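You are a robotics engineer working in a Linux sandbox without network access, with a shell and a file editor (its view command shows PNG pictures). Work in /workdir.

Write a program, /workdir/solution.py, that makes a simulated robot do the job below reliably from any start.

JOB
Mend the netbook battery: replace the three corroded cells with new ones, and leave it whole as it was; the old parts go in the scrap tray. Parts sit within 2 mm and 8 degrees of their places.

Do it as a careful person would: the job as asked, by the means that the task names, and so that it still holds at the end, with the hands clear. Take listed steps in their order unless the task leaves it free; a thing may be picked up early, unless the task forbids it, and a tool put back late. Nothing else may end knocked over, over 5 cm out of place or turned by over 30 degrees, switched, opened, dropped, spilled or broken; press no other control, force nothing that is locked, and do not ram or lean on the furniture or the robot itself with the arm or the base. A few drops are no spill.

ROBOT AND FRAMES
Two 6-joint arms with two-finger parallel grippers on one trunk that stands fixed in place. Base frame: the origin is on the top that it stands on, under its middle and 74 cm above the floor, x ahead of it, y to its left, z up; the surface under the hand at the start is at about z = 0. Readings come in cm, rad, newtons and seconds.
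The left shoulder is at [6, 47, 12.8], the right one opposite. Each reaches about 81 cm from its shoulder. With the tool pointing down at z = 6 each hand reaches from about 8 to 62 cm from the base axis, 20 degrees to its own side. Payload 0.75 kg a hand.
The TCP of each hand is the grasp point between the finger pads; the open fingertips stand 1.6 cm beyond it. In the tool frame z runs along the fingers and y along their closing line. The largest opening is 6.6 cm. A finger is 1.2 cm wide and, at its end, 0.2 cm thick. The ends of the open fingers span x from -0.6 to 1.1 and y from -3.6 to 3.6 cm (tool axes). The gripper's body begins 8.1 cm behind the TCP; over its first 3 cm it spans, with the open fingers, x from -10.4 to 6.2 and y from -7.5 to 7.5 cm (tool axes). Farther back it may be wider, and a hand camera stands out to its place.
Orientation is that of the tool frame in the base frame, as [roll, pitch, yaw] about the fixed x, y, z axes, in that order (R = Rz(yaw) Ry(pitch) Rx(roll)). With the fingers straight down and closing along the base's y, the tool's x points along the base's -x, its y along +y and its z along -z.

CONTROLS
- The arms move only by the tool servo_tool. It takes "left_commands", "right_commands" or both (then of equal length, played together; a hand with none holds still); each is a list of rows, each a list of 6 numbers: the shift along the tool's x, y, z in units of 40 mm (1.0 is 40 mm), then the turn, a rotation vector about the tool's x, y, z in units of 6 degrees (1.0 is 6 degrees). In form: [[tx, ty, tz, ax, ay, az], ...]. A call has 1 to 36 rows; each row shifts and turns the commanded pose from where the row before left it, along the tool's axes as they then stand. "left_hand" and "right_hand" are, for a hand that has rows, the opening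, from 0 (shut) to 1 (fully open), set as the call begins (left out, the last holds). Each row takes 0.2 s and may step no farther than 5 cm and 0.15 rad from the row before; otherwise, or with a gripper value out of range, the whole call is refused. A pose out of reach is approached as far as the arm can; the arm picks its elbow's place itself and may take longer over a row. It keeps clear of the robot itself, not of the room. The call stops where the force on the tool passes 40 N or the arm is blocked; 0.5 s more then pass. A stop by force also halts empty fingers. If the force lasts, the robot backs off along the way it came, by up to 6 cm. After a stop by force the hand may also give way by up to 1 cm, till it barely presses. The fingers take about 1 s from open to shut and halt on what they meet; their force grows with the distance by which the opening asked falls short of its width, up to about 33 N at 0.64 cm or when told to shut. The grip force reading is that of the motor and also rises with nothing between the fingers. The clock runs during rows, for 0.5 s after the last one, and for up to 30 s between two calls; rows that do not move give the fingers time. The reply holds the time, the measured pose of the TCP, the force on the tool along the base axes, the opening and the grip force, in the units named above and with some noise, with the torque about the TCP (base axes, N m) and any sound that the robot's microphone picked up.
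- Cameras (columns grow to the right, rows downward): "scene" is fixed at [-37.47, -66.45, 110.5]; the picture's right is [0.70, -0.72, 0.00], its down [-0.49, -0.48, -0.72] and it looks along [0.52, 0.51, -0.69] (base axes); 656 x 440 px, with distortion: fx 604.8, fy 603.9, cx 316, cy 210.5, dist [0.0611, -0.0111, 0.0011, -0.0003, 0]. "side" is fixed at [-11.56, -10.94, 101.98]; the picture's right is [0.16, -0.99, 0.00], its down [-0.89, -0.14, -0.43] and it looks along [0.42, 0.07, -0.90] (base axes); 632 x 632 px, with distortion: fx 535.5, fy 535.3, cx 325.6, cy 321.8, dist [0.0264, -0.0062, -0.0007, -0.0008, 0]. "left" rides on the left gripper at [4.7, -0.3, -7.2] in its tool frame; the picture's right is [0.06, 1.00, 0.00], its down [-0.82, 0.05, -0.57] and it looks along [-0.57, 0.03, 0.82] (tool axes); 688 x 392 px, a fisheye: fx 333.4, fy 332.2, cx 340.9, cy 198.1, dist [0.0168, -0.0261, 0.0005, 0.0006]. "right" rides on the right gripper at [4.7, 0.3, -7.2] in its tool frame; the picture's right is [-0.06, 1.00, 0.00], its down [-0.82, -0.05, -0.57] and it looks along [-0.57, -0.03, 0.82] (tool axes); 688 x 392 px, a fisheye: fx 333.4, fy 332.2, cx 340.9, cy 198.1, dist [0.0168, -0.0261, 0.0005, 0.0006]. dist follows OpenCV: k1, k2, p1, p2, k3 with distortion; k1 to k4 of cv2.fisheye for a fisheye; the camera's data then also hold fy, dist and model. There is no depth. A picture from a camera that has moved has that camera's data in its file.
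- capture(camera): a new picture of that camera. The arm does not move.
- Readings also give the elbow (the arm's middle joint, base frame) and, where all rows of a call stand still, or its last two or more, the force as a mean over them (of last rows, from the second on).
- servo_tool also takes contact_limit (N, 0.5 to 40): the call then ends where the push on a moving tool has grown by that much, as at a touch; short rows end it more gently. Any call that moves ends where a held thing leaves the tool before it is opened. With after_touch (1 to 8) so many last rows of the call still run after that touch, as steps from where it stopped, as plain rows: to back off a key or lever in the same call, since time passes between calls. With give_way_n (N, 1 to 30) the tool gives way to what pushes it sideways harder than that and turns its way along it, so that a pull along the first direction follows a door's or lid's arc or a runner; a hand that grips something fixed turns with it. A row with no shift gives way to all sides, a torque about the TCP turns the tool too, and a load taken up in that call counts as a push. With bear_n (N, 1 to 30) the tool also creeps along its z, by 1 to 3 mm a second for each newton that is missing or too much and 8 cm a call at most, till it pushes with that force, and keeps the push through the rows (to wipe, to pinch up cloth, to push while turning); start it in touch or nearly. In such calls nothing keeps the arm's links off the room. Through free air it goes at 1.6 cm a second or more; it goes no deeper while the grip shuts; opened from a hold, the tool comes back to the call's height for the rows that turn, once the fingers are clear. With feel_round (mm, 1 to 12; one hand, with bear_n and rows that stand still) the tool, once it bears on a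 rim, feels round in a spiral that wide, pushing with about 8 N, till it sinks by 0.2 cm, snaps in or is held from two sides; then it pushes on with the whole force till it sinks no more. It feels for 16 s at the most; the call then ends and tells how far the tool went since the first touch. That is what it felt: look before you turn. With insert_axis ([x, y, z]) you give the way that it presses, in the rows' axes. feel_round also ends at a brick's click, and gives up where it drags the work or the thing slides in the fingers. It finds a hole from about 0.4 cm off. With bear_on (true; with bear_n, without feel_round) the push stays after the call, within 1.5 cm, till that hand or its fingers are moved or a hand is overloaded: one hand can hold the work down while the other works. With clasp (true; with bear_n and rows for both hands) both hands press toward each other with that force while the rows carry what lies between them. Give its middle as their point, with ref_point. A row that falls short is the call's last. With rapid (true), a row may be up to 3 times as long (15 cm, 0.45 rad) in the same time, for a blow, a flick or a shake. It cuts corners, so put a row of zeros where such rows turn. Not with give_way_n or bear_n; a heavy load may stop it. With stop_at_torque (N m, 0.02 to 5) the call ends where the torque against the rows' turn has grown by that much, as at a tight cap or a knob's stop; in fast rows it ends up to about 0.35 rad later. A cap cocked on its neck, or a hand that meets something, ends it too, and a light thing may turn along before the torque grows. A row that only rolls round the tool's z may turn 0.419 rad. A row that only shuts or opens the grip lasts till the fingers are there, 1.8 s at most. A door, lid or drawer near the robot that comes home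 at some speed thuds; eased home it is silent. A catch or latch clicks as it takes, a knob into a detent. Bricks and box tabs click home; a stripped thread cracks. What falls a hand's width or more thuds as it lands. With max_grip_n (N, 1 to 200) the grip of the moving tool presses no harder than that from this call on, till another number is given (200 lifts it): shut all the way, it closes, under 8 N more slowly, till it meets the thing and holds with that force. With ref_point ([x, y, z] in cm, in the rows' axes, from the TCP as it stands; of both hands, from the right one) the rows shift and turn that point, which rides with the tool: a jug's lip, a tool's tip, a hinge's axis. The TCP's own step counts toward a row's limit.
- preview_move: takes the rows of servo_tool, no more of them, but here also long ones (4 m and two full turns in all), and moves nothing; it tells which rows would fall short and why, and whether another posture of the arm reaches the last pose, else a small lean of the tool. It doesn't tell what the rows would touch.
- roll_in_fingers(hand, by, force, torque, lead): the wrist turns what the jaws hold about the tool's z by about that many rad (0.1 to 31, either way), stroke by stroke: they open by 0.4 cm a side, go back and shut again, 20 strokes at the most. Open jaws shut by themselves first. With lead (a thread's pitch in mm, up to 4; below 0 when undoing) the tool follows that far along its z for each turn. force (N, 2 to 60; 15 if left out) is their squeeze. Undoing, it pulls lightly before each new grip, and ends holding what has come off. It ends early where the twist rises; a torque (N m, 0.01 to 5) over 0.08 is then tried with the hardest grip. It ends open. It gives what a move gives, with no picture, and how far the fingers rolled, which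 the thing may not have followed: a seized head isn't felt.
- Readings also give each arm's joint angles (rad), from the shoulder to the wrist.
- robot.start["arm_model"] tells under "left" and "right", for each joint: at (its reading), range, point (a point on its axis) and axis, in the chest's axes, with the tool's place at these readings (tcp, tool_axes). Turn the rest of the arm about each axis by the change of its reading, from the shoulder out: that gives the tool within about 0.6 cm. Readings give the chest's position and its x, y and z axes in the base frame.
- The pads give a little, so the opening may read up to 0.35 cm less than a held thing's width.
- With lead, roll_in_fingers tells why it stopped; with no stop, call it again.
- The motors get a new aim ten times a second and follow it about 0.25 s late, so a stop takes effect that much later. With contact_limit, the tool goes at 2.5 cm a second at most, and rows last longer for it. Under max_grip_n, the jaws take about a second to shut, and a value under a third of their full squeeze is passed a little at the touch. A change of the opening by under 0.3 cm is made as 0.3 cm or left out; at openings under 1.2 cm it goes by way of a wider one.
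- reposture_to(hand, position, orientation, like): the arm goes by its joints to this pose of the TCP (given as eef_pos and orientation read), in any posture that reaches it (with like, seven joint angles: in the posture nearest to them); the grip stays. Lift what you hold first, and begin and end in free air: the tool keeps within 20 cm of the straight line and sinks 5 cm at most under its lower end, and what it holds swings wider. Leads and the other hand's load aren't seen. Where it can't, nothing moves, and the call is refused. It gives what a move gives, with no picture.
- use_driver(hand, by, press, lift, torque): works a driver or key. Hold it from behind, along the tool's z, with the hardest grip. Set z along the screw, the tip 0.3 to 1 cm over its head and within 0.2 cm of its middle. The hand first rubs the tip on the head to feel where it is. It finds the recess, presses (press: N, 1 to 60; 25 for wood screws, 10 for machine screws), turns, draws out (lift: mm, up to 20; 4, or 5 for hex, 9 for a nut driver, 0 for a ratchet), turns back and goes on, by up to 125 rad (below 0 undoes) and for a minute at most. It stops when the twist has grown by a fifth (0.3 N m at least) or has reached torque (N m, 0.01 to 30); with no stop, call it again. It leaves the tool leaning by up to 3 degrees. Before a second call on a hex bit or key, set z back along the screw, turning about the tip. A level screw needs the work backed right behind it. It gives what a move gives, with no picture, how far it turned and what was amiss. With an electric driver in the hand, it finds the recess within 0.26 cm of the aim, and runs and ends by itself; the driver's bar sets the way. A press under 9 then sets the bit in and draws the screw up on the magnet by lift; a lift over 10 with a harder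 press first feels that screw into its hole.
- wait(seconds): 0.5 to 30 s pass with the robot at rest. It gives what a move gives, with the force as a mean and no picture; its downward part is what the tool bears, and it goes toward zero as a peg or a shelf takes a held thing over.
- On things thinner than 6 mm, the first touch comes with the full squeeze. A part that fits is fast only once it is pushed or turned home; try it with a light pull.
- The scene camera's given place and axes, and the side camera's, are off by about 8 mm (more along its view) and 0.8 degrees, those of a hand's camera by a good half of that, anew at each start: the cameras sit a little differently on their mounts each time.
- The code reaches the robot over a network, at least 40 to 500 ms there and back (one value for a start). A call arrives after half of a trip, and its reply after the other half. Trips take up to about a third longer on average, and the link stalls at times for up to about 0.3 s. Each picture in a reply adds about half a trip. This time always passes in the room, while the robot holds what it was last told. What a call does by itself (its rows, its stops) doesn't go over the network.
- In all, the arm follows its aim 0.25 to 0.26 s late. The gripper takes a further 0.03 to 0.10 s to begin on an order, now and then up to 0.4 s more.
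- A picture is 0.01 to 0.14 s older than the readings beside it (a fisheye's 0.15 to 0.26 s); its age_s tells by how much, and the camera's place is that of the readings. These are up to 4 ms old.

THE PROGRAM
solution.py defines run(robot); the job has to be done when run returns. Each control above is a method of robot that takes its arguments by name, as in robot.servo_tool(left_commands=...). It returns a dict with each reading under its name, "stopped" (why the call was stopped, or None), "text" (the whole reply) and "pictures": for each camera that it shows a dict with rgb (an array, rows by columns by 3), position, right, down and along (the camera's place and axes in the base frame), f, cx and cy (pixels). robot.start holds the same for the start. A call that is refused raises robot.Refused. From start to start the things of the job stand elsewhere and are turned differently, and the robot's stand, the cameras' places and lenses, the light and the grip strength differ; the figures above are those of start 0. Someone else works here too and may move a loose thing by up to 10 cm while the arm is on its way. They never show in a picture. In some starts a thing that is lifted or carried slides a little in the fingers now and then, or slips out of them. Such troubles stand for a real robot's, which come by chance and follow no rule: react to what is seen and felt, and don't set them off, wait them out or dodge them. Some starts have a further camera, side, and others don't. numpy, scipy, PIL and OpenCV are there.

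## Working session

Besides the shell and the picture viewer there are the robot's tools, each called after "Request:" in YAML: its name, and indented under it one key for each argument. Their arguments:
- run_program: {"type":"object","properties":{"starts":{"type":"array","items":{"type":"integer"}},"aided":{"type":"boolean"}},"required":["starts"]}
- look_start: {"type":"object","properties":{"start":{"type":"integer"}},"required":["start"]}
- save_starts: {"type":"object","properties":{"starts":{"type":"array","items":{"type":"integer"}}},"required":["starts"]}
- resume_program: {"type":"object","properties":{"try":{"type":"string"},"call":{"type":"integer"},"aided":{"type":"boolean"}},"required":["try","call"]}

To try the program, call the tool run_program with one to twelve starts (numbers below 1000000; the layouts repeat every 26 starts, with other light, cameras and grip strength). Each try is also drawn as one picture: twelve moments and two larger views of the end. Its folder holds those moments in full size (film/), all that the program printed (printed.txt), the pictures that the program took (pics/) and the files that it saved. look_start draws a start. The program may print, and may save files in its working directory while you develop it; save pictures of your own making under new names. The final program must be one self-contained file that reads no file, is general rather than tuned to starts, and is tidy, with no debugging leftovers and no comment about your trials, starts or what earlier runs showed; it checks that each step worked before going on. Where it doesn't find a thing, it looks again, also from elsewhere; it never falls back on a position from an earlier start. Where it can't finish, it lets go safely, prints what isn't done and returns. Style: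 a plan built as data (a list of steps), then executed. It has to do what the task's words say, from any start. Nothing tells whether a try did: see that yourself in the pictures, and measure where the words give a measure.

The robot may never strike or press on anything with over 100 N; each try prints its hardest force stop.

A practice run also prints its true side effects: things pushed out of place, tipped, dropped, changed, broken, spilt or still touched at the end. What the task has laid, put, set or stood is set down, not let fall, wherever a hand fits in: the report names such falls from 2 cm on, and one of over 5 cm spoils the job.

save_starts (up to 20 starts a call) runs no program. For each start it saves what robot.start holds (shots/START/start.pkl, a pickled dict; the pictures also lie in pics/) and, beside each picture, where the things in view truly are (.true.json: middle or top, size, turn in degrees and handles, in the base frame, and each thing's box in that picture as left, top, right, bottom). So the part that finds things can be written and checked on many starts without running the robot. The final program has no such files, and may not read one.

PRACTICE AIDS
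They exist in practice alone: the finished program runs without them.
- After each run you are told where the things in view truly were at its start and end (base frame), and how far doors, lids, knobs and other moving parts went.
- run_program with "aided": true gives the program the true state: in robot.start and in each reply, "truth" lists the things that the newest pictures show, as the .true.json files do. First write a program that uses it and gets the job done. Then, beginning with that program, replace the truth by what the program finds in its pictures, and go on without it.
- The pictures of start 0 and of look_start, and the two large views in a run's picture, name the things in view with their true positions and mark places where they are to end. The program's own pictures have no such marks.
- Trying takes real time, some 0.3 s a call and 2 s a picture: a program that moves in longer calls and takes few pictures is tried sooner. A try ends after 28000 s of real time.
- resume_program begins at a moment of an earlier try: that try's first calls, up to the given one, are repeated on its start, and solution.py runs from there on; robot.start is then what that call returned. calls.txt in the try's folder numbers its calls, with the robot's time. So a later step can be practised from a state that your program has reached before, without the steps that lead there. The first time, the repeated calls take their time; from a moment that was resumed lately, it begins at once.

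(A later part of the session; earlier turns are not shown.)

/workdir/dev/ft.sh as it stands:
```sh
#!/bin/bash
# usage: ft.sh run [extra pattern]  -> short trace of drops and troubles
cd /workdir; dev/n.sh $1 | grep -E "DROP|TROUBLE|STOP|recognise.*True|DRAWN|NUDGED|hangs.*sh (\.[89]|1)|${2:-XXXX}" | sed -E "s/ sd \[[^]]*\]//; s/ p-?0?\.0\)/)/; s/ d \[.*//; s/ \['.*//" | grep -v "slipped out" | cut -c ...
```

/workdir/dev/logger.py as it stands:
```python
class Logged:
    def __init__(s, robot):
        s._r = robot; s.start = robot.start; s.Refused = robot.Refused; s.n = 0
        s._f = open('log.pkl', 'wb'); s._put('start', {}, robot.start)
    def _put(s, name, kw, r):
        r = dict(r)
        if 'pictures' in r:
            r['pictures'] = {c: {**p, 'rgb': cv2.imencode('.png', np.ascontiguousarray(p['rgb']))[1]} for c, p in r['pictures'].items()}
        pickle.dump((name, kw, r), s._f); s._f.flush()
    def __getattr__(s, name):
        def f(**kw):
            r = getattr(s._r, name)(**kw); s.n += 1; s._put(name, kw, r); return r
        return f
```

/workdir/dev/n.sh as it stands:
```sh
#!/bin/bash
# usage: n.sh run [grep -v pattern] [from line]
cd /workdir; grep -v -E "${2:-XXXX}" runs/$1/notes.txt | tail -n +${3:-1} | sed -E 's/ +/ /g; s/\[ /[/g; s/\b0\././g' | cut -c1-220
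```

```bash
cd /workdir; for r in 233 231; do echo == $r; dev/ft.sh 056_start$r | tail -8 | head -5; done; echo == 237; dev/ft.sh 056_start237 "refit lid" | head -22; echo == 239; dev/ft.sh 056_start239 | tail -19; echo == 240;  dev/ft.sh 056_start240 "refit scrap" | sed -n 4,26p
```

```text
== 233
[166] DROP corroded cell (32.84 3.14 5.48 y-109.9 p1.8)
[174] recognise corroded cell True (34.47 2.97 .85 y-109.3)
[213] DROP corroded cell (36.10 -3.89 5.35 y-120.1 p1.2)
[241] TROUBLE the corroded cell is not to be found
[265] TROUBLE the corroded cell is not to be found
== 231
[120] recognise corroded cell True (33.32 3.18 .65 y-158.0 p-3.1)
[199] DROP corroded cell (37.86 5.93 4.95 y83.1 p-32.8)
[211] recognise corroded cell True (51.25 -1.74 .91 y65.6)
[211] TROUBLE a corroded cell is out of reach
[211] TROUBLE a corroded cell is out of reach
== 237
[68] refit lid OK (28.06 23.08 .05 y-88.6) sh 1.00 iv .69 n 190
[102] DROP corroded cell (32.66 11.99 5.74 y-91.8 p2.6)
[110] recognise corroded cell True (30.01 12.28 .89 y-95.3)
[152] DROP corroded cell (33.03 10.21 5.22 y-97.1 p0.9)
[162] recognise corroded cell True (31.45 10.87 .07 y-90.5 p-.4)
[171] refit lid FAIL (27.30 23.08 .05 y-88.6) sh .00 iv .89 n 3
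[191] TROUBLE the lid is not to be found
[231] DROP corroded cell (32.34 20.38 5.44 y-93.1 p2.2)
[239] recognise corroded cell True (31.29 21.20 .89 y-86.5)
[285] DROP new cell (38.18 18.39 5.17 y118.7 p2.0)
[297] recognise new cell True (52.48 20.78 .87 y96.8)
[343] DROP new cell (32.18 22.24 6.04 y-100.2 p-.4)
[349] recognise new cell True (28.75 22.40 .86 y-41.2)
[362] refit lid FAIL (25.90 21.47 .05 y-88.6) sh .00 iv .91 n 43
[382] TROUBLE the lid is not to be found
[393] refit lid FAIL (24.71 20.06 .05 y-88.6) sh .00 iv .89 n 17
[413] TROUBLE the lid is not to be found
[425] refit lid FAIL (23.73 18.88 .05 y-88.6) sh .00 iv .90 n 37
[445] TROUBLE the lid is not to be found
[494] DROP new cell (31.72 30.64 5.74 y-89.1 p-.1)
[500] recognise new cell True (32.37 30.71 .85 y-88.1)
[517] DRAWN (31.35 30.68 .86 y-88.0) tip [31.4 30.46 1.11]
== 239
[193] recognise corroded cell True (30.72 2.35 .88 y29.7)
[239] DROP new cell (27.74 10.85 5.68 y-88.3 p0.9)
[245] recognise new cell True (27.80 10.59 .85 y-85.7)
[258] DRAWN (26.83 10.49 .85 y-85.5) tip [26.57 10.29 1.37]
[258] TROUBLE the fingers do not get down beside the new cell
[300] DROP new cell (29.00 18.56 5.89 y-87.0 p0.8)
[306] recognise new cell True (23.38 18.54 .85 y-92.7)
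[318] STOP left stopped in row 3 (left hand): the force on the tool passed its limit at 49 N (the readings are from afte
[319] TROUBLE the arm was stopped on its way
[329] STOP left stopped in row 3 (left hand): the force on the tool passed its limit at 40 N (the readings are from afte
[329] TROUBLE the arm was stopped
[343] NUDGED near (24.25 18.36 .85 y-93.0)
[401] recognise new cell True (13.71 31.15 .88 y85.8)
[414] DROP new cell (18.14 28.32 5.26 y156.7 p-13.2)
[426] recognise new cell True (7.58 33.73 .88 y-124.9)
[429] STOP left None ["left hand out of reach, approached as far as the arm can: row 32 (row 32: the arm would meet the 
[430] TROUBLE the arm was stopped on its way
[433] STOP left None ["left hand out of reach, approached as far as the arm can: row 32 (row 32: the arm would meet the 
[434] TROUBLE the arm was stopped on its way
== 240
[133] refit scrap tray OK (21.08 4.17 .04 y84.0) sh 1.00 iv 1.00 n 116
[135] recognise corroded cell True (26.90 19.96 .93 y-175.2)
[148] DRAWN (27.02 18.69 1.09 y-174.5) tip [27.43 18.17 1.45]
[148] TROUBLE the fingers do not get down beside the corroded cell
[163] refit scrap tray FAIL (21.08 4.17 .04 y84.0) sh 1.00 iv .33 n 52
[163] refit scrap tray FAIL (21.08 4.17 .04 y84.0) sh .08 iv .39 n 51
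[165] refit scrap tray FAIL (21.08 4.17 .04 y84.0) sh .97 iv .52 n 58
[171] recognise scrap tray True (21.08 4.23 .06 y84.0)
[173] refit scrap tray FAIL (21.08 4.23 .06 y84.0) sh .97 iv .52 n 58
[189] recognise scrap tray True (21.01 4.28 .02 y84.0)
[191] refit scrap tray FAIL (21.01 4.28 .02 y84.0) sh .97 iv .51 n 57
[207] recognise scrap tray True (21.09 4.22 .02 y84.1)
[209] refit scrap tray FAIL (21.09 4.22 .02 y84.1) sh .97 iv .52 n 58
[225] recognise scrap tray True (21.03 4.30 .03 y84.1)
[227] refit scrap tray FAIL (21.03 4.30 .03 y84.1) sh .98 iv .51 n 58
[243] recognise scrap tray True (21.04 4.28 .04 y84.0)
[243] TROUBLE the scrap tray cannot be measured
[265] refit scrap tray FAIL (21.04 4.28 .04 y84.0) sh 1.00 iv .34 n 54
[265] refit scrap tray OK (21.02 4.28 .05 y83.8) sh 1.00 iv .34 n 54
[273] refit scrap tray OK (21.09 4.19 .07 y83.9) sh 1.00 iv 1.00 n 116
[292] refit scrap tray OK (21.04 4.28 .10 y83.8) sh .95 iv .39 n 59
[300] refit scrap tray OK (21.11 4.20 .06 y83.9) sh 1.00 iv 1.00 n 116
[319] DROP new cell (28.32 25.14 5.69 y96.4 p0.3)
```

```bash
cd /workdir; wc -l src/*.py; ls runs | tail -5; cat dev/mk.sh
```

```text
   13 src/00_head.py
   74 src/10_geometry.py
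  287 src/20_vision.py
   33 src/25_hand.py
   92 src/30_models.py
  292 src/40_arm.py
  205 src/50_table.py
  451 src/60_worker.py
  394 src/70_job.py
 1841 total
056_start234
056_start235
056_start237
056_start239
056_start240
#!/bin/bash
cd /workdir; cat src/*.py dev/logger.py dev/spy.py "$@" > solution.py; python3 -m py_compile solution.py
```

```bash
cd /workdir; cat src/60_worker.py src/70_job.py
```

```text
# ---------------------------------------------------------------- handling things

CARRY_Z, HOVER_Z = 4.0, 6.0  # heights of a carried thing's underside and of empty fingertips on the way
HAND = np.array([(x, side * y, z) for x, y, z in ((-10.4, 2.5, -8), (-10.4, 2.5, -12), (6.2, 2.5, -7), (3, 7, -8),
                                                  (-3, 7, -8), (0, 4, -22), (-4, 0, -22), (4, 0, -22))
                 for side in (-1, 1)])
HUBS = [(22, 22), (26, 32), (18, 14), (32, 14), (32, 26), (28, 42), (22, 6)]
SWEEP = [grasp((26, y, 23), 90, lean) for y, lean in ((30, 0), (40, 0), (20, 0), (14, 10), (9, 22), (4, 35), (2, 45))]
NEAR = spread((0.5, 0.5, 0.12), (0.4, 0.3, 4))  # how well a thing's pose is known once it has been found
ASKEW = spread((0.5, 0.5, 0.4), (4, 6, 4))  # the same for a thing that lies on another
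JUST_SEEN = spread((0.04, 0.2, 0.08), (0.3, 0.3, 1.5))
HELD = spread((0.6, 0.08, 0.4), (0.7, 8, 1.5))  # how far a thing may sit from where the fingers took it
GRIP_FORCE, MOST_LEAN = 30, 33
CLICKS = ("click", "snap")
CELL_OPENING = 2.05  # fingers that open wider beside a cell wedge between the case's walls


def at_height(T, z):
    """The tool pose with its fingertips at this height."""
    return raised(T, z - apply(T, TIP)[2])


def tilted(T, axis, degrees):
    """The tool pose turned about its fingertips."""
    return T @ shift(*TIP) @ pose(turn(axis, degrees)) @ shift(*-TIP)


def corners(boxes):
    return np.array([(x, y, z) for b in boxes for x in b[:, 0] for y in b[:, 1] for z in b[:, 2]])


def misplacement(place, goal):
    """How far a thing is from its goal: in cm along it, across it and above it, and its slope in degrees."""
    T = inv(goal) @ place
    return np.r_[np.abs(T[:2, 3]), T[2, 3], abs(slope_of(T))]


class Thing:
    """A part and where it is; it goes along with the case or the tray while it lies in one."""

    def __init__(self, kind, place, inside=None):
        self.kind = kind
        self.put(place, inside)

    def put(self, place, inside):
        self.inside, self.offset = inside, inv(inside.place) @ place if inside else place

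    def seen_at(self, place, askew, inside):
        """Notes a measured pose: it is level unless the thing lies askew, and a cell's roll does not count."""
        if not askew:
            place = levelled(place)
        self.put(unrolled(place) if self.kind.boxes is CELL_BOXES else place, inside)

    @property
    def place(self):
        return self.inside.place @ self.offset if self.inside else self.offset

    @property
    def height(self):
        return self.place[2, 3] - self.kind.rest_z

    @property
    def spine(self):
        return apply(self.place, self.kind.spine)

    def touches(self, other):
        """Whether this thing lies in, on or against the other."""
        return box_gap(other.place, other.kind.half, self.spine).min() < self.kind.half[1] + 0.3


class Worker:
    """Finds, takes, carries and sets down things with the left hand."""

    def __init__(self, robot):
        readings, self.sounds = dict(robot.start), []
        self.arm, self.helper = (Arm(robot, readings, self.sounds, side) for side in ("left", "right"))
        self.arm.other, self.helper.other = self.helper, self.arm
        self.table = Table()
        self.things, self.case, self.poles = [], None, ()
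        self.held, self.hold = None, None  # the thing in the fingers and its pose in the tool frame
        self.hold_seen, self.lost = False, None

    def has_heard(self, *words):
        """Whether one of these sounds has come since a thing was last gripped."""
        return any(word in sound for word in words for sound in self.sounds)

    def lose(self, thing):
        """Notes that a thing is not where it should be and has to be looked for."""
        thing.put(levelled(raised(thing.place, -thing.height)), None)
        self.lost = thing

    def check_hold(self):
        thing = self.held
        if thing and self.arm.opening < thing.kind.width - 0.5:
            thing.put(self.arm.pose @ self.hold, None)
            self.lose(thing)
            self.held = None
            raise Trouble(f"the {thing.kind.name} slipped out of the fingers")

    # ------------------------------------------------------------ moving

    def clearance(self, *poses):
        """How far the hand stays from tall things at these poses."""
        points = HAND if self.held is None else np.r_[HAND, apply(self.hold, corners(self.held.kind.boxes))]
        return min(map_values(self.table.from_tall, apply(T, points)).min() for T in poses)

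    def roominess(self, *poses):
        """The clearance at these poses as far as it matters; none where they are out of reach."""
        return min(self.clearance(*poses), 2.5) if self.arm.reaches(*poses, margin=0.15) else -np.inf

    def awkwardness(self, *poses):
        """A cost for too little room at these poses, and for the stops that the arm has met near the first."""
        stops = sum(apart(stop, poses[0]) < 7 and norm(to_twist(inv(stop) @ poses[0])[3:]) < 0.2
                    for stop in self.arm.stops)
        return 3 * stops - 2 * min(self.clearance(*poses), 2.5)

    def go(self, *targets, **options):
        """Moves through the targets; where the arm is stopped, it backs off."""
        start = self.arm.pose
        if not self.arm.move(*targets, **options):
            self.check_hold()
            here = self.arm.pose
            back = to_twist(inv(here) @ start)
            self.arm.play([here @ from_twist(back * min(1.0, 4 / norm(back[:3])))])
            raise Trouble("the arm was stopped on its way")

    def settle(self, target, **options):
        if not self.arm.settle(target, **options):
            self.check_hold()
            raise Trouble("the arm was stopped")

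    def route_room(self, route):
        path = [self.arm.q]
        try:
            for target in route:
                path += self.arm.body.path(path[-1], target, 3.0, 12.0)
        except Trouble:
            return -np.inf
        if min(map(self.arm.body.room, path[1:])) < 0:
            return -np.inf
        return self.clearance(*(self.arm.body.forward(q)[0] for q in path))

    def travel(self, target, **options):
        """Goes to a pose above the parts, by a detour where the straight way passes something tall."""
        self.rise(slack=0.8)
        start = self.arm.pose
        needed = min(2.0, self.clearance(start, target)) - 0.5
        z = max(apply(T, TIP)[2] for T in (start, target))
        best = [target]
        room = self.route_room(best)
        for hub in sorted(HUBS, key=lambda hub: norm(hub - start[:2, 3]) + norm(hub - target[:2, 3])):
            if room >= needed:
                break
            route = [pose(T[:3, :3], np.r_[hub, z] - T[:3, :3] @ TIP) for T in (start, target)] + [target]
            room, best = max((room, best), (self.route_room(route), route), key=lambda option: option[0])
        self.go(*best, cm=2.2 if self.held else 3.0, **options)

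    def over(self, target):
        """The pose above this one at which the hand, with what it holds, clears all the parts."""
        if self.held is None:
            return at_height(target, HOVER_Z)
        return raised(target, CARRY_Z - apply(target @ self.hold, corners(self.held.kind.boxes))[:, 2].min())

    def rise(self, extra=0.0, slack=0.0):
        """Takes the fingertips straight up; at the end of the arm's reach the hand tilts a little on the way."""
        target = raised(self.over(self.arm.pose), extra)
        if target[2, 3] > self.arm.pose[2, 3] + slack:
            options = (tilted(target, axis, angle) for angle in (0, 4, 8, 16) for axis in (X, -X, Y, -Y, Z, -Z))
            self.go(next((T for T in options if self.arm.reaches(T, margin=0.02)), target), cm=0.8)

    # ------------------------------------------------------------ looking

    def model(self, thing):
        if thing.kind is LID and thing.touches(self.case):
            return lid_label  # the lid's dark outline would merge with the case's
        if thing.kind is not CASE:
            return thing.kind.model
        contents = [b + part.offset[:3, 3] for part in self.things if part.inside is thing for b in part.kind.boxes]
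        return case_model(contents, self.poles)

    def look(self):
        """A new picture; a held thing is measured in it and then blanked out."""
        view = self.arm.look()
        if apart(self.helper.pose, view.tool) < 12:
            view = view.without(inv(view.T) @ self.helper.pose, SHUT_FINGERS)
        if self.held is None:
            return view
        kind = self.held.kind
        self.check_hold()
        prior = inv(self.arm.mount) @ self.hold
        start = search_pose(view, prior, kind.model, {0: (1.2, 0.1), 2: (0.7, 0.1), 4: (0.25, 0.025)})
        fit = fit_pose(view, prior, kind.model, HELD, start)
        self.hold_seen = sound(fit, 0.3)
        if self.hold_seen:
            self.hold = self.arm.mount @ fit.T
        self.held.put(view.tool @ self.hold, None)
        return view.without(inv(self.arm.mount) @ self.hold, kind.boxes)

    def refit(self, thing, view, just_seen=False):
        """Measures a thing anew; tells whether the picture shows it about where it was.

        Of a thing just seen, the sides will do."""
        askew = thing.kind.width and thing.height > 0.25
        if just_seen:
            fit = fit_near(view, self.model(thing), thing.place, JUST_SEEN, (0, 0.4, 0, 2))
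        elif askew:
            fit = fit_near(view, self.model(thing), thing.place, ASKEW)
        else:
            fit = fit_near(view, self.model(thing), levelled(raised(thing.place, -thing.height)), NEAR)
        found = sound(fit, 0.3, 10) if just_seen else sound(fit)
        if found:
            thing.seen_at(fit.place, askew, thing.inside)
        return found

    def unclaimed(self, fit, thing, view):
        """Whether most of a fit keeps clear, in this picture, of the other things that have the same shape."""
        eye = view.T[:3, 3]
        others = [other.spine for other in self.things if other is not thing and other.kind.boxes is thing.kind.boxes]
        rays, spine = unit(np.reshape(others, (-1, 3)) - eye), apply(fit.place, thing.kind.spine) - eye
        return np.median(norm(np.cross(spine[:, None], rays), axis=-1).min(1, initial=np.inf)) > 0.8

    def recognise(self, thing, view):
        """Looks for a thing all over this picture; tells whether it is there."""
        for rough in (False, True) if thing.kind.width else (False,):
            fits = sightings(view, thing.kind, self.model(thing), rough)
            fits = [fit for fit in fits if self.unclaimed(fit, thing, view)]
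            if fits:
                fit = min(fits, key=lambda fit: apart(fit.place, thing.place))
                thing.seen_at((fit if thing.kind.period == 360 else face(fit, thing.place)).place, rough, None)
                return True
        return False

    def vantage(self, target):
        """This pose, or where there is no room for it, one that looks at the same spot more from the side."""
        tip = apply(target, TIP)
        spot = shift(*tip[:2])
        for angle in (0, 12, 24, 36):
            for axis in (X, -X, Y, -Y):
                T = at_height(spot @ pose(turn(axis, angle)) @ inv(spot) @ target, tip[2])
                if self.arm.reaches(T, margin=0.12) and self.clearance(T) > 1.0:
                    return T
        return target if self.arm.reaches(target, margin=0.02) else self.lookout(target)

    def lookout(self, place, back=6, z=18):
        """A pose from which the camera looks down on this place from well above."""
        for nearer in (0, 8, 16):
            for lean in (0, 15, -15, 30, 45):
                target = grasp((place[0, 3] - nearer, place[1, 3] + 0.42 * lean - back, z), 90, lean)
                if self.roominess(target) > 1.5:
                    return target
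        return SWEEP[0]

    def find(self, thing):
        """Looks for a thing from above its last place, and then all over the table."""
        stations = [(2, 9)] * (thing is self.lost and thing.kind is not LID) + [(6, 18), (13, 18), (-1, 18)]
        for target in [self.lookout(thing.place, *station) for station in stations] + SWEEP:
            if self.held is None or self.clearance(target) > 1.5:
                self.travel(target, opening=None if self.held else FULL_OPENING)
                if self.recognise(thing, self.look()):
                    return
        raise Trouble(f"the {thing.kind.name} is not to be found")

    def watch(self, thing, viewpoint, opening=FULL_OPENING):
        """Measures a thing from a viewpoint given in its own frame, following it if it has moved; returns the view."""
        for _ in range(5):
            before = thing.place
            if self.held:
                self.travel(before @ viewpoint)
            else:
                self.travel(self.vantage(before @ viewpoint), opening=opening)
            view = self.look()
            if not self.refit(thing, view):
                self.find(thing)
            elif apart(thing.place, before) < 0.6:
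                return view
        raise Trouble(f"the {thing.kind.name} cannot be measured")

    def watch_from_above(self, thing):
        return self.watch(thing, inv(thing.place) @ self.lookout(thing.place))

    # ------------------------------------------------------------ taking

    def make_room(self, thing, grip):
        """Nudges aside a loose neighbour that leaves no room for a finger; tells whether there was one."""
        half, across = thing.kind.half[1], thing.place[:3, 1]
        loose = [other for other in self.things if not other.inside and other.kind in (LID, TRAY, NEW_CELL, OLD_CELL)]
        for along, other, side in product((0, -1.2, 1.2), loose, (across, -across)):
            top = at_height(thing.place @ shift(along) @ grip, thing.place[2, 3] + thing.kind.top)
            tip = apply(top, TIP)
            gap, nearer = box_gap(other.place, other.kind.half, [tip, tip + 0.5 * side])
            needed = half + 1.15 + 2.5 * max(-top[:3, 2] @ side, 0)
            if nearer + 0.3 < gap < needed - 0.3 * abs(along):
                start = shift(*min(gap - 0.45, half + 0.3) * side) @ top
                low = at_height(top, min(tip[2], other.place[2, 3] + other.kind.top) - 0.35)
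                self.settle(raised(start, 1.2), opening=0)
                self.go(raised(start, 0.35), shift(*(needed + 0.7) * side) @ low, cm=0.25, free=False)
                other.put(shift(*(needed + 0.7 - gap) * side) @ other.place, None)
                self.watch_from_above(other)
                return True
        return False

    def draw_aside(self, cell):
        """Draws a cell that lies between the open fingers to the side where the table has more room."""
        room, across = self.table.room_for(cell, self.things), cell.place[:3, 1]
        side = max((across, -across), key=lambda side: map_values(room, cell.place[:3, 3] + 2.2 * side))
< truncated lines 306-528 >
...self.board] + self.old
        self.tray, = self.collect(TRAY, 1, views)
        self.new = self.collect(NEW_CELL, 3, views)

    def collect(self, kind, count, views):
        """So many things of a kind, from these pictures or else from new ones."""
        found = []
        for fit in sorted((fit for view in views for fit in sightings(view, kind)),
                          key=lambda fit: -fit.share * fit.in_view / (0.1 + fit.sd[:2].max())):
            if len(found) < count and all(apart(fit.place, thing.place) > 1.6 for thing in found):
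                found.append(Thing(kind, levelled(fit.place)))
        self.things += found
        while len(found) < count:
            found.append(Thing(kind, raised(self.case.place, kind.rest_z)))
            self.find(found[-1])
            self.things.append(found[-1])
        return found

    # ------------------------------------------------------------ opening

    def hold_case_down(self):
        """Calibrates the right arm on the battery, then presses its shut fingers on the case's ear."""
        helper, case = self.helper, self.case

        def merit(target):
            room = min(helper.body.room(helper.body.solve(raised(case.place @ target, z))) for z in (0, 6))
            return 12 * min(room, 0.25) + min(self.clearance(case.place @ target), 2.0)

        press = max(EAR_PRESSES, key=merit)
        views = []
        for viewpoint in HELPER_VIEWS + [raised(press, 6)]:
            if helper.reaches(case.place @ viewpoint):
                if not helper.move(case.place @ viewpoint, opening=FULL_OPENING):
                    raise Trouble("the right hand does not get to the battery")
                views.append(helper.look())
        if not views:
            raise Trouble("the battery is out of the right hand's reach")
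        helper.fit_camera(views)
        press = self.calibrate(helper, views, case.place, True) @ press
        if not (helper.move(raised(press, 4), opening=0) and helper.settle(raised(press, 0.5))
                and helper.move(raised(press, 0.05), cm=0.2, free=False) and helper.push(-14 * Z, 4)):
            raise Trouble("the right hand does not get to the case's ear")
        if not -0.8 < helper.error(press)[2] < 0.35:
            raise Trouble("the right fingers missed the case's ear")

    def pull_lid(self):
        """Pulls harder and harder till the lid pops or comes away, and holds the case down to match."""
        arm, helper = self.arm, self.helper
        start, ear_z = arm.pose, helper.pose[2, 3]
        for _ in range(12):
            pulling = arm.push(3.5 * Z)
            if pulling and not self.has_heard("pop") and helper.reading("contact_force")[2] < 24:
                pulling = helper.push(-3 * Z)
            came_away = arm.pose[2, 3] > start[2, 3] + 1.1 and abs(helper.pose[2, 3] - ear_z) < 0.3
            if self.has_heard("pop") or came_away:
                return
            if not pulling:
                break
        self.go(start, cm=0.3, free=False)
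        raise Trouble("the lid does not come off")

    def take_lid_off(self):
        case, lid = self.case, self.lid
        if lid.inside is case:
            self.watch(case, END_VIEW)
            self.travel(self.vantage(case.place @ grasp((-10, 0, 8), 180, 10)))
            self.hold_case_down()
            self.watch(case, at_height(PULL_GRIP, 6.5))
            self.close_on(lid, PULL_GRIP, case)
            start = self.arm.pose
            self.pull_lid()
            lid.put(self.arm.pose @ inv(start) @ lid.place, None)
            self.have(lid)
            self.go(raised(start, 1.2), self.over(start), cm=0.4, free=False)
            self.clear_helper()
            self.look()
            self.park()
        elif lid.touches(case):
            self.take(lid, lambda: self.long_grip(lid, LID_SEAT, 3.0))
            self.park()

    def lift_board_out(self):
        if self.board.touches(self.case):
            self.watch(self.case, END_VIEW)
            self.take(self.board, lambda: grasp((0, 0, BOARD.pinch), 180))
            self.park()

    # ------------------------------------------------------------ the cells

    def tray_place(self):
        """Where the held cell can be set down lowest in the tray, and with the most room left for the others."""
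        others = [cell.offset for cell in self.old if cell.inside is self.tray]
        body = [(x, y, z) for x in np.linspace(-3.25, 3.25, 7) for y, z in ((-0.9, 0), (0, -0.9), (0.9, 0))]
        points = np.r_[apply(inv(self.hold), FINGERS_OUTSIDE), body]
        centres = np.array([(x, y, TRAY_FLOOR + CELL_RADIUS) for x in np.arange(-3, 3.1, 0.5)
                            for y in np.arange(-3.5, 3.6, 0.5)])
        options = []
        for yaw in range(0, 360, 10):
            for roll in (0, -15, 15, -30, 30, -45, 45):
                R = turn(Z, yaw) @ turn(X, roll)
                P = centres[:, None] + points @ R.T
                ground = np.where((np.abs(P[..., :2]) < (4.4, 5.4)).all(-1), TRAY_FLOOR, 2.6)
                for other in others:
                    ground = np.maximum(ground, 2.2 * (box_gap(other, OLD_CELL.half, P) < 0.35))
                lift = np.maximum((ground - P[..., 2]).max(1), 0)
                cost = 10 * lift + 0.02 * abs(roll) + 0.03 * abs(wrap(yaw, 90)) + 0.5 * abs(R[1, 0])
                cost += 0.2 * np.abs(centres @ R[:, 0]) - 0.2 * np.abs(centres @ turn(Z, yaw)[:, 1])
                options += [(cost[i], R, centres[i] + lift[i] * Z) for i in np.argsort(cost)[:40]]
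        for _, R, centre in sorted(options, key=lambda option: option[0]):
            goal = self.tray.place @ pose(R, centre)
            target = goal @ inv(self.hold)
            above = at_height(target, HOVER_Z)
            if (norm(apply(above, WRIST) - self.arm.body.shoulder) < WRIST_REACH and self.clearance(target) > 0.5
                    and self.arm.reaches(target, above, margin=0.05)):
                return goal
        raise Trouble("the scrap tray is out of reach")

    def unseen_in_tray(self):
        """Looks into the tray; tells how many more cells should lie in it than cover its red floor."""
        tray, view = self.tray, self.watch_from_above(self.tray)
        floor = grid_points(box(4.8, 5.8, 0)[:, :2], TRAY_FLOOR + CELL_RADIUS)
        uv = view.project(apply(inv(view.T) @ tray.place, floor))
        r, g, b = np.moveaxis(view.sample(uv), -1, 0)
        covered = broad(((g - b > 0.15 * r) | (g > 0.8 * r)) & view.sees(uv), 0.8).sum() * GRID ** 2
        return sum(cell.inside is tray for cell in self.old) - covered / CELL_AREA

    def scrap(self, index):
        cell, tray = self.old[index], self.tray
        if cell.inside is tray:
            return
        if cell.inside is self.case:
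            self.watch(self.case, END_VIEW)
        self.take(cell, lambda: self.cell_grip(cell, None, (20, 0)))
        self.rise(extra=0.8)  # the way to the tray leads over the case's dividers
        for most_above in (0.6, 0.6, 1.9):
            self.travel(raised(self.over(self.tray_place() @ inv(self.hold)), 0.5))
            view = self.look()
            if not (self.refit(tray, view) or self.refit(tray, view, just_seen=True)):
                self.watch_from_above(tray)
            goal = self.tray_place()
            self.travel(self.over(goal @ inv(self.hold)))
            self.settle(raised(goal @ inv(self.hold), 2.2), within=0.25)
            if self.lower(goal, (1.0, 1.0, most_above, 12)):
                break
        else:
            raise Trouble("the corroded cell does not get down into the tray")
        self.let_go(tray)
        if self.unseen_in_tray() > 0.75:
            self.lose(cell)
            raise Trouble("the corroded cell does not lie in the tray")

    def read_poles(self):
        """Reads from the marks on the case's floor which way round each cell belongs."""
        poles = []
        for x in SEAT_X:
            view = self.watch(self.case, seat_view(x))
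            marks = [apply(inv(view.T) @ self.case.place @ shift(x + side * MARK_X, 0, FLOOR_Z),
                           patch(0.2, 0.1) @ (X, Y)) for side in (1, -1)]
            red = [np.mean(view.sample(view.project(mark)) @ (1, -1, 0)) for mark in marks]
            if max(red) < 25 or min(red) > max(red) / 2:
                raise Trouble("the pole marks cannot be read")
            poles.append(1 if red[0] > red[1] else -1)
        self.poles = poles

    def cell_grip(self, cell, seat, leans):
        """The grip on a cell that leaves the hand the most room, there and at its seat."""
        options = []
        for yaw in (0, 180):
            for rank, lean in enumerate(leans):
                for side_lean in (0,) if cell.inside else (0, -15, 15):
                    grip = grasp((0, 0, cell.kind.pinch), yaw, lean)
                    targets = [cell.place @ pose(turn(X, side_lean)) @ grip]
                    targets += [] if seat is None else [self.case.place @ seat @ grip]
                    if self.arm.reaches(*targets, *map(self.over, targets), margin=0.15):
                        cost = 0.5 * rank + 0.06 * abs(side_lean) + self.awkwardness(*targets)
                        options.append((cost + 0.3 * targets[-1][1, 0], inv(cell.place) @ targets[0]))
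        if not options:
            raise Trouble(f"a {cell.kind.name} is out of reach")
        return min(options, key=lambda option: option[0])[1]

    def check_seated(self, thing, seat, tolerance):
        """Looks whether a thing that was let go lies in its seat."""
        thing.put(self.case.place @ seat, self.case)
        view = self.watch(self.case, seat_view(seat[0, 3]))
        fit = fit_near(view, thing.kind.model, thing.place, spread(0.5, (1, 6, 4)), (0.8, 0.5, 0.7, 4))
        if not (sound(fit) and (misplacement(fit.place, thing.place) < tolerance).all()):
            self.lose(thing)
            raise Trouble(f"the {thing.kind.name} does not lie in its seat")

    def fit_cell(self, index):
        seat, tolerance = cell_seat(index, self.poles[index]), (0.4, 0.3, 0.3, 6)
        goal = self.case.place @ seat
        cell = min((cell for cell in self.new if cell.inside is None), key=lambda cell: apart(cell.place, goal))
        self.watch(self.case, END_VIEW)
        self.take(cell, lambda: self.cell_grip(cell, seat, (0, 20, -15, 28, -28)))
        self.seat(seat, 2.5, tolerance)
        self.check_seated(cell, seat, tolerance)

    # ------------------------------------------------------------ closing

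    def long_grip(self, thing, seat, x):
        """A grip on the board or the lid, x from its middle towards the camera."""
        options = []
        for end in (1, -1):
            for lean in (0, 20):
                grip = grasp((end * x, 0, thing.kind.pinch), 90 + 90 * end, lean)
                targets = [thing.place @ grip, self.case.place @ seat @ grip]
                if self.arm.reaches(*targets, *map(self.over, targets), margin=0.15):
                    options.append((0.02 * lean - end + self.awkwardness(*targets), grip))
        if not options:
            raise Trouble(f"the {thing.kind.name} is out of reach")
        return min(options, key=lambda option: option[0])[1]

    def put_board_back(self):
        tolerance = (0.3, 0.25, 0.25, 2)
        self.watch(self.case, END_VIEW)
        self.take(self.board, lambda: self.long_grip(self.board, BOARD_SEAT, 0.0))
        self.seat(BOARD_SEAT, 0.7, tolerance)
        self.check_seated(self.board, BOARD_SEAT, tolerance)

    def put_lid_on(self):
        if not self.lid.touches(self.case):
            self.watch(self.case, END_VIEW)
        self.take(self.lid, lambda: self.long_grip(self.lid, LID_SEAT, 3.0))
        self.seat(LID_SEAT, 0.9, (0.3, 0.25, 0.5, 2))

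    def press_lid(self):
        """Presses harder and harder till the lid clicks, which it may have done as it was put on."""
        arm, case = self.arm, self.case
        self.watch(case, END_VIEW)
        for x in (0.0, 7.0, -7.0):
            top = case.place @ grasp((x, 0, 3.45), 180)
            self.travel(raised(top, 1.5), opening=0)
            self.settle(raised(top, 0.6))
            self.go(top, cm=0.2, free=False)
            for _ in range(11):
                if not arm.push(-4 * Z) or self.has_heard(*CLICKS):
                    break
            self.go(raised(top, 1.0), cm=0.3, free=False)
            if self.has_heard(*CLICKS):
                return
        raise Trouble("the lid does not click")

    def inspect(self):
        """Looks whether the battery is whole and the corroded cells still lie in the tray."""
        self.watch(self.case, END_VIEW)
        if self.unseen_in_tray() > 0.75:
            raise Trouble("the tray does not show three cells")

    def withdraw(self):
        self.rise()
        self.travel(SWEEP[0], opening=FULL_OPENING)

    # ------------------------------------------------------------ after trouble

    def free_hands(self):
        """Gets both hands empty and clear of the parts."""
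        arm = self.arm
        self.check_hold()
        if self.held is None and arm.reading("grip_force") > 5:
            arm.grip(arm.opening + 0.37, rows=3)
        self.rise()
        self.clear_helper()
        if self.held:
            self.park()

    def recover(self):
        """Frees the hands and finds what has got lost."""
        self.free_hands()
        if self.lost:
            if self.lost.kind is OLD_CELL and self.unseen_in_tray() < -0.5:
                self.lost.put(self.lost.place, self.tray)
            else:
                self.find(self.lost)
            self.lost = None

    def give_up(self):
        self.free_hands()
        self.withdraw()


PLAN = [
    ("look over the table", Job.survey),
    ("take the lid off", Job.take_lid_off),
    ("lift the board out", Job.lift_board_out),
    *[(f"put corroded cell {i + 1} in the scrap tray", Job.scrap, i) for i in range(3)],
    ("read the pole marks", Job.read_poles),
    *[(f"lay new cell {i + 1} in, red end to plus", Job.fit_cell, i) for i in range(3)],
    ("put the board back", Job.put_board_back),
    ("put the lid on", Job.put_lid_on),
    ("press the lid till it clicks", Job.press_lid),
    ("look the work over", Job.inspect),
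    ("take the hands away", Job.withdraw),
]
ATTEMPTS = 6


def attempt(job, title, action, *arguments):
    """Does one step, anew after trouble; tells whether it worked."""
    for tried in range(ATTEMPTS):
        try:
            if tried:
                job.recover()
            action(job, *arguments)
            return True
        except (Trouble, ValueError) as trouble:
            print(f"{title}: {trouble}")
    return False


def run(robot):
    job = Job(robot)
    for done, step in enumerate(PLAN):
        if not attempt(job, *step):
            attempt(job, "let go", Job.give_up)
            print("Not done:", "; ".join(title for title, *_ in PLAN[done:]))
            return
    print("The battery is mended.")
```

```bash
cd /workdir; sed -n 300,451p src/60_worker.py; sed -n 1,85p src/70_job.py
```

```text
        return False

    def draw_aside(self, cell):
        """Draws a cell that lies between the open fingers to the side where the table has more room."""
        room, across = self.table.room_for(cell, self.things), cell.place[:3, 1]
        side = max((across, -across), key=lambda side: map_values(room, cell.place[:3, 3] + 2.2 * side))
        start = raised(self.arm.pose, 0.25)
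        self.go(raised(start, 0.5), cm=0.25, free=False)
        self.settle(start)
        self.go(shift(*1.4 * side) @ start, cm=0.25, free=False)
        cell.put(shift(*side) @ cell.place, None)

    def close_on(self, thing, grip, measured):
        """Sinks from above to a grip given in the thing's frame; measured is the thing that the camera goes by."""
        kind = thing.kind
        above = kind.top - kind.pinch + 0.5
        self.settle(thing.place @ raised(grip, above), opening=kind.width + (1.0 if kind is LID else 0.7))
        if not self.refit(measured, self.look(), just_seen=True):
            raise Trouble(f"the {measured.kind.name} is not where it was")
        target = thing.place @ grip
        self.settle(thing.place @ raised(grip, above - 0.2))
        if kind.boxes is CELL_BOXES and thing.touches(self.case):
            self.go(at_height(target, max(apply(target, TIP)[2] + 0.5, self.case.height + 1.22)), cm=0.6, free=False)
            self.arm.grip(CELL_OPENING)
        self.go(target, cm=0.6, free=False)
        if self.arm.error(target)[2] < -0.25:
            self.arm.push(-2.5 * Z, 3)
        if self.arm.error(target)[2] < -0.35:
            self.arm.stops.append(target)
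            if kind.boxes is CELL_BOXES and not thing.inside and apply(self.arm.pose, TIP)[2] < 1.5:
                self.draw_aside(thing)
            raise Trouble(f"the fingers do not get down beside the {kind.name}")
        self.sounds.clear()
        if abs(self.arm.grip(0, max_grip_n=GRIP_FORCE) - (kind.width - 0.12)) > 0.25:
            raise Trouble(f"the fingers missed the {kind.name}")

    def have(self, thing):
        """Notes that the fingers hold this thing, which they have squared and centred."""
        T = inv(self.arm.pose) @ thing.place
        x = unit(T[:3, 0] * (1, 0, 1))
        y = Y * np.sign(T[1, 1])
        self.held, self.hold = thing, pose(np.c_[x, y, np.cross(x, y)], T[:3, 3] * (1, 0, 1))
        thing.put(thing.place, None)
        if thing.kind is LID:
            self.case.kind = CASE

    def lift(self):
        """Lifts the held thing. A cell that is wedged in the case and brings it along is first pressed down flat."""
        thing, case, start = self.held, self.case, self.arm.pose
        case_on_thing = inv(thing.place) @ case.place
        may_stick = (thing.kind.boxes is CELL_BOXES and thing.height > 0.5
                     and box_gap(case.place, (8.0, 0.0), thing.place[:3, 3]) < 0.7)
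        for force in (15, 25, 0):
            self.rise()
            view = self.look()
            fit = may_stick and fit_near(view, self.model(case), thing.place @ case_on_thing, ASKEW)
            if not (fit and fit.share > 0.8 and fit.count > 20 and apply(fit.place, CASE.spine)[:, 2].min() > 0.8):
                return
            self.go(start, cm=0.4, free=False)
            self.arm.push(-force * Z, 6)
        self.lose(self.let_go(None))
        raise Trouble(f"the {thing.kind.name} sticks in the case")

    def take(self, thing, choose_grip):
        """Picks a thing up; choose_grip gives the tool's pose in its frame once it is known where it lies."""
        measured = self.case if thing.inside is self.case else thing
        for _ in range(4):
            before, grip = thing.place, choose_grip()
            viewpoint = inv(measured.place) @ self.over(before @ grip)
            self.watch(measured, viewpoint, thing.kind.width + 3)
            if apart(thing.place, before) < 1.0 and not self.make_room(thing, grip):
                break
        self.close_on(thing, grip, measured)
        self.have(thing)
        self.lift()

    # ------------------------------------------------------------ setting down

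    def tool_for(self, goal):
        """The tool's pose that has the held thing at this goal, but leans no more than the hand has room for."""
        T = goal @ inv(self.hold)
        lean = slope_of(T)
        return tilted(T, Y, np.clip(lean, -MOST_LEAN, MOST_LEAN) - lean)

    def lower(self, goal, tolerance, short=-0.1):
        """Lets the held thing down till it is that short of its goal; tells whether it got there, or else lifts it."""
        self.go(raised(self.tool_for(goal), short), cm=0.3, free=False)
        self.look()
        if self.has_heard(*CLICKS) or (misplacement(self.held.place, raised(goal, max(short, 0))) < tolerance).all():
            return True
        self.rise()
        return False

    def let_go(self, inside):
        """Opens the fingers a little and lifts them off."""
        thing, self.held = self.held, None
        thing.put(levelled(self.arm.pose @ self.hold), inside)
        if thing.kind is LID and inside:
            self.case.kind = PACK
        self.arm.grip(CELL_OPENING if thing.kind is NEW_CELL else thing.kind.width + 0.55, rows=3)
        self.rise()
        return thing

    def park(self):
        """Sets the held thing down on a bare part of the table."""
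        thing = self.held
        for _ in range(4):
            for goal in self.table.free_places(thing, self.things):
                target = self.tool_for(goal)
                if self.arm.reaches(target, self.over(target), margin=0.25) and self.clearance(target) > 2.5:
                    break
            else:
                break
            self.travel(self.over(target))
            self.look()
            self.go(raised(self.tool_for(goal), 0.8), cm=1.0)
            if self.lower(goal, (1.0, 1.0, 0.3, 1.0 + 15 / thing.kind.half[0])):
                self.let_go(None)
                return self.refit(thing, self.look())
            self.table.bare &= box_gap(goal, thing.kind.half, self.table.points) > 0
        raise Trouble(f"there is no room for the {thing.kind.name}")

    def seat(self, seat, entry, tolerance):
        """Puts the held thing in its seat in the case, whose guides begin entry above the seat."""
        thing, case = self.held, self.case
        for _ in range(3):
            if not np.allclose(self.tool_for(seat), seat @ inv(self.hold)):
                raise Trouble(f"the {thing.kind.name} has swung round in the fingers")
            # The held thing hides its seat, so the case is first measured from beside its end.
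            hand = inv(case.place) @ self.over(case.place @ seat @ inv(self.hold))
            end = seat[0, 3] if thing.kind is NEW_CELL else 9.0 * np.sign(hand[0, 0])
            side = 4.2 if thing.kind is NEW_CELL else 3.9 + thing.kind.half[1]
            asides = [shift(end - apply(hand, TIP)[0], y, 1.0) @ hand for y in (-side, side)]
            self.watch(case, max(asides, key=lambda T: self.roominess(case.place @ T)))
            self.travel(case.place @ hand)
            above = max(entry + 0.6, thing.kind.rest_z + 3.0 - seat[2, 3] if thing.kind is LID else 0)
            self.settle(raised(case.place @ seat @ inv(self.hold), above))
            view = self.look()
            if not self.hold_seen:
                raise Trouble(f"the {thing.kind.name} cannot be measured in the fingers")
            if thing.kind is not LID and not self.refit(case, view, just_seen=True):
                raise Trouble("the case is not where it was")
            target = raised(case.place @ seat @ inv(self.hold), entry)
            self.settle(raised(target, 0.4))
            if not (self.arm.line_up(raised(target, -0.1), self.hold[:3, 3]) and self.arm.sink(target[2, 3] - 0.4)):
                self.check_hold()
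                raise Trouble("the arm was stopped")
            short = max(0.05, 0.8 - apply(seat @ inv(self.hold), TIP)[2])
            if self.lower(case.place @ seat, tolerance, short):
                return self.let_go(case)
        raise Trouble(f"the {thing.kind.name} does not go into its seat")

# ---------------------------------------------------------------- the job

HELPER_REST = grasp((28, -34, 22))
# Viewpoints in the battery's frame, whose x points towards the right arm.
CALIBRATION = [grasp((6, 0, 14), 180, 20), grasp((0, -4, 14), 90, 5), grasp((-8, 0, 7)), grasp((9, 0, 6), 180)]
END_VIEW = grasp((9.5, 0, 9), 180)
EAR = np.array([11.95, 0.0, 0.85])
EAR_PRESSES = [grasp(EAR, yaw, lean, spin)
               for lean in (44, 39) for yaw in (0, 8, -8, 16, -16, -24) for spin in (90, -90)]
HELPER_VIEWS = [grasp((12, 0, 14), -35, 45, -35), grasp((12, 0, 13), 8, 48, -45), grasp((13, 0, 12), 0, 50, 55)]
PULL_GRIP = grasp((10.0, 0, LID.pinch), 180, 20)
FINGERS_OUTSIDE = np.array([(x, side * y, z) for x, y, z in ((-0.1, 1.4, 1.45), (1.0, 1.4, 1.45), (-0.3, 1.7, 0.4),
                                                             (1.2, 1.7, 0.4), (-0.5, 2.0, -0.6), (1.5, 2.0, -0.6),
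                                                             (0.4, 2.4, -2), (0.4, 5.6, -4.3), (-10.4, 2.5, -8))
                            for side in (-1, 1)])


def seat_view(x):
    return grasp((x - 0.5, 0, 7), 180, 20)


def cell_seat(index, pole=1):
    return flat(SEAT_X[index], 0, 90 - 90 * pole, SEAT_Z)


class Job(Worker):
    """The steps of the repair. Each may be begun anew after trouble, and checks its result."""

    # ------------------------------------------------------------ getting ready

    def clear_helper(self):
        helper = self.helper
        if apply(helper.pose, TIP)[2] < 8:
            helper.move(raised(helper.pose, 1.5), cm=0.4, rest=0, free=False)
            helper.move(helper.pose @ shift(z=-8), rest=0)
        if apart(helper.pose, HELPER_REST) > 3 and not helper.move(at_height(helper.pose, 18), HELPER_REST):
            raise Trouble("the right hand does not get out of the way")

    def calibrate(self, arm, views, place, known):
        """Finds an arm's errors from its pictures of the battery; returns the battery's place."""
        pairs = [(view, face(fit, place)) for view in views for fit in sightings(view, PACK, rough=True)[:1]]
        before = arm.body
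        for first in range(len(pairs) - 2):
            found, misfit = arm.calibrate(pairs[first:], place if known else flat(*pairs[-1][1].place[:2, 3],
                                          yaw_of(pairs[-1][1].place)), known)
            if misfit < 2.0:
                return found
        arm.body = before
        raise Trouble("the pictures of the battery do not agree")

    def survey(self):
        """Maps the table, calibrates the left arm on the battery, and finds the tray and the new cells."""
        arm = self.arm
        self.clear_helper()
        views = []
        for target in SWEEP:
            self.go(target, opening=FULL_OPENING)
            views.append(self.look())
        arm.fit_camera(views)
        self.table = Table(views)
        fits = [fit for view in views for fit in sightings(view, PACK, rough=True)]
        if not fits:
            raise Trouble("the battery is not to be found")
        best = face(max(fits, key=lambda fit: fit.count), flat(0, 0, -90)).place
        self.case = Thing(PACK, flat(*best[:2, 3], yaw_of(best)))
        close = []
        for viewpoint in CALIBRATION:
            self.travel(self.vantage(self.case.place @ viewpoint))
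            close.append(self.look())
        self.case.put(self.calibrate(arm, views + close, self.case.place, False), None)
        for view in views:
            arm.place(view)
        self.table = Table(views)
        self.lid, self.board = (Thing(kind, self.case.place @ seat, self.case)
                                for kind, seat in ((LID, LID_SEAT), (BOARD, BOARD_SEAT)))
        self.old = [Thing(OLD_CELL, self.case.place @ cell_seat(i), self.case) for i in range(3)]
        self.things = [self.case, self.lid, self.board] + self.old
        self.tray, = self.collect(TRAY, 1, views)
        self.new = self.collect(NEW_CELL, 3, views)

    def collect(self, kind, count, views):
        """So many things of a kind, from these pictures or else from new ones."""
        found = []
        for fit in sorted((fit for view in views for fit in sightings(view, kind)),
                          key=lambda fit: -fit.share * fit.in_view / (0.1 + fit.sd[:2].max())):
```

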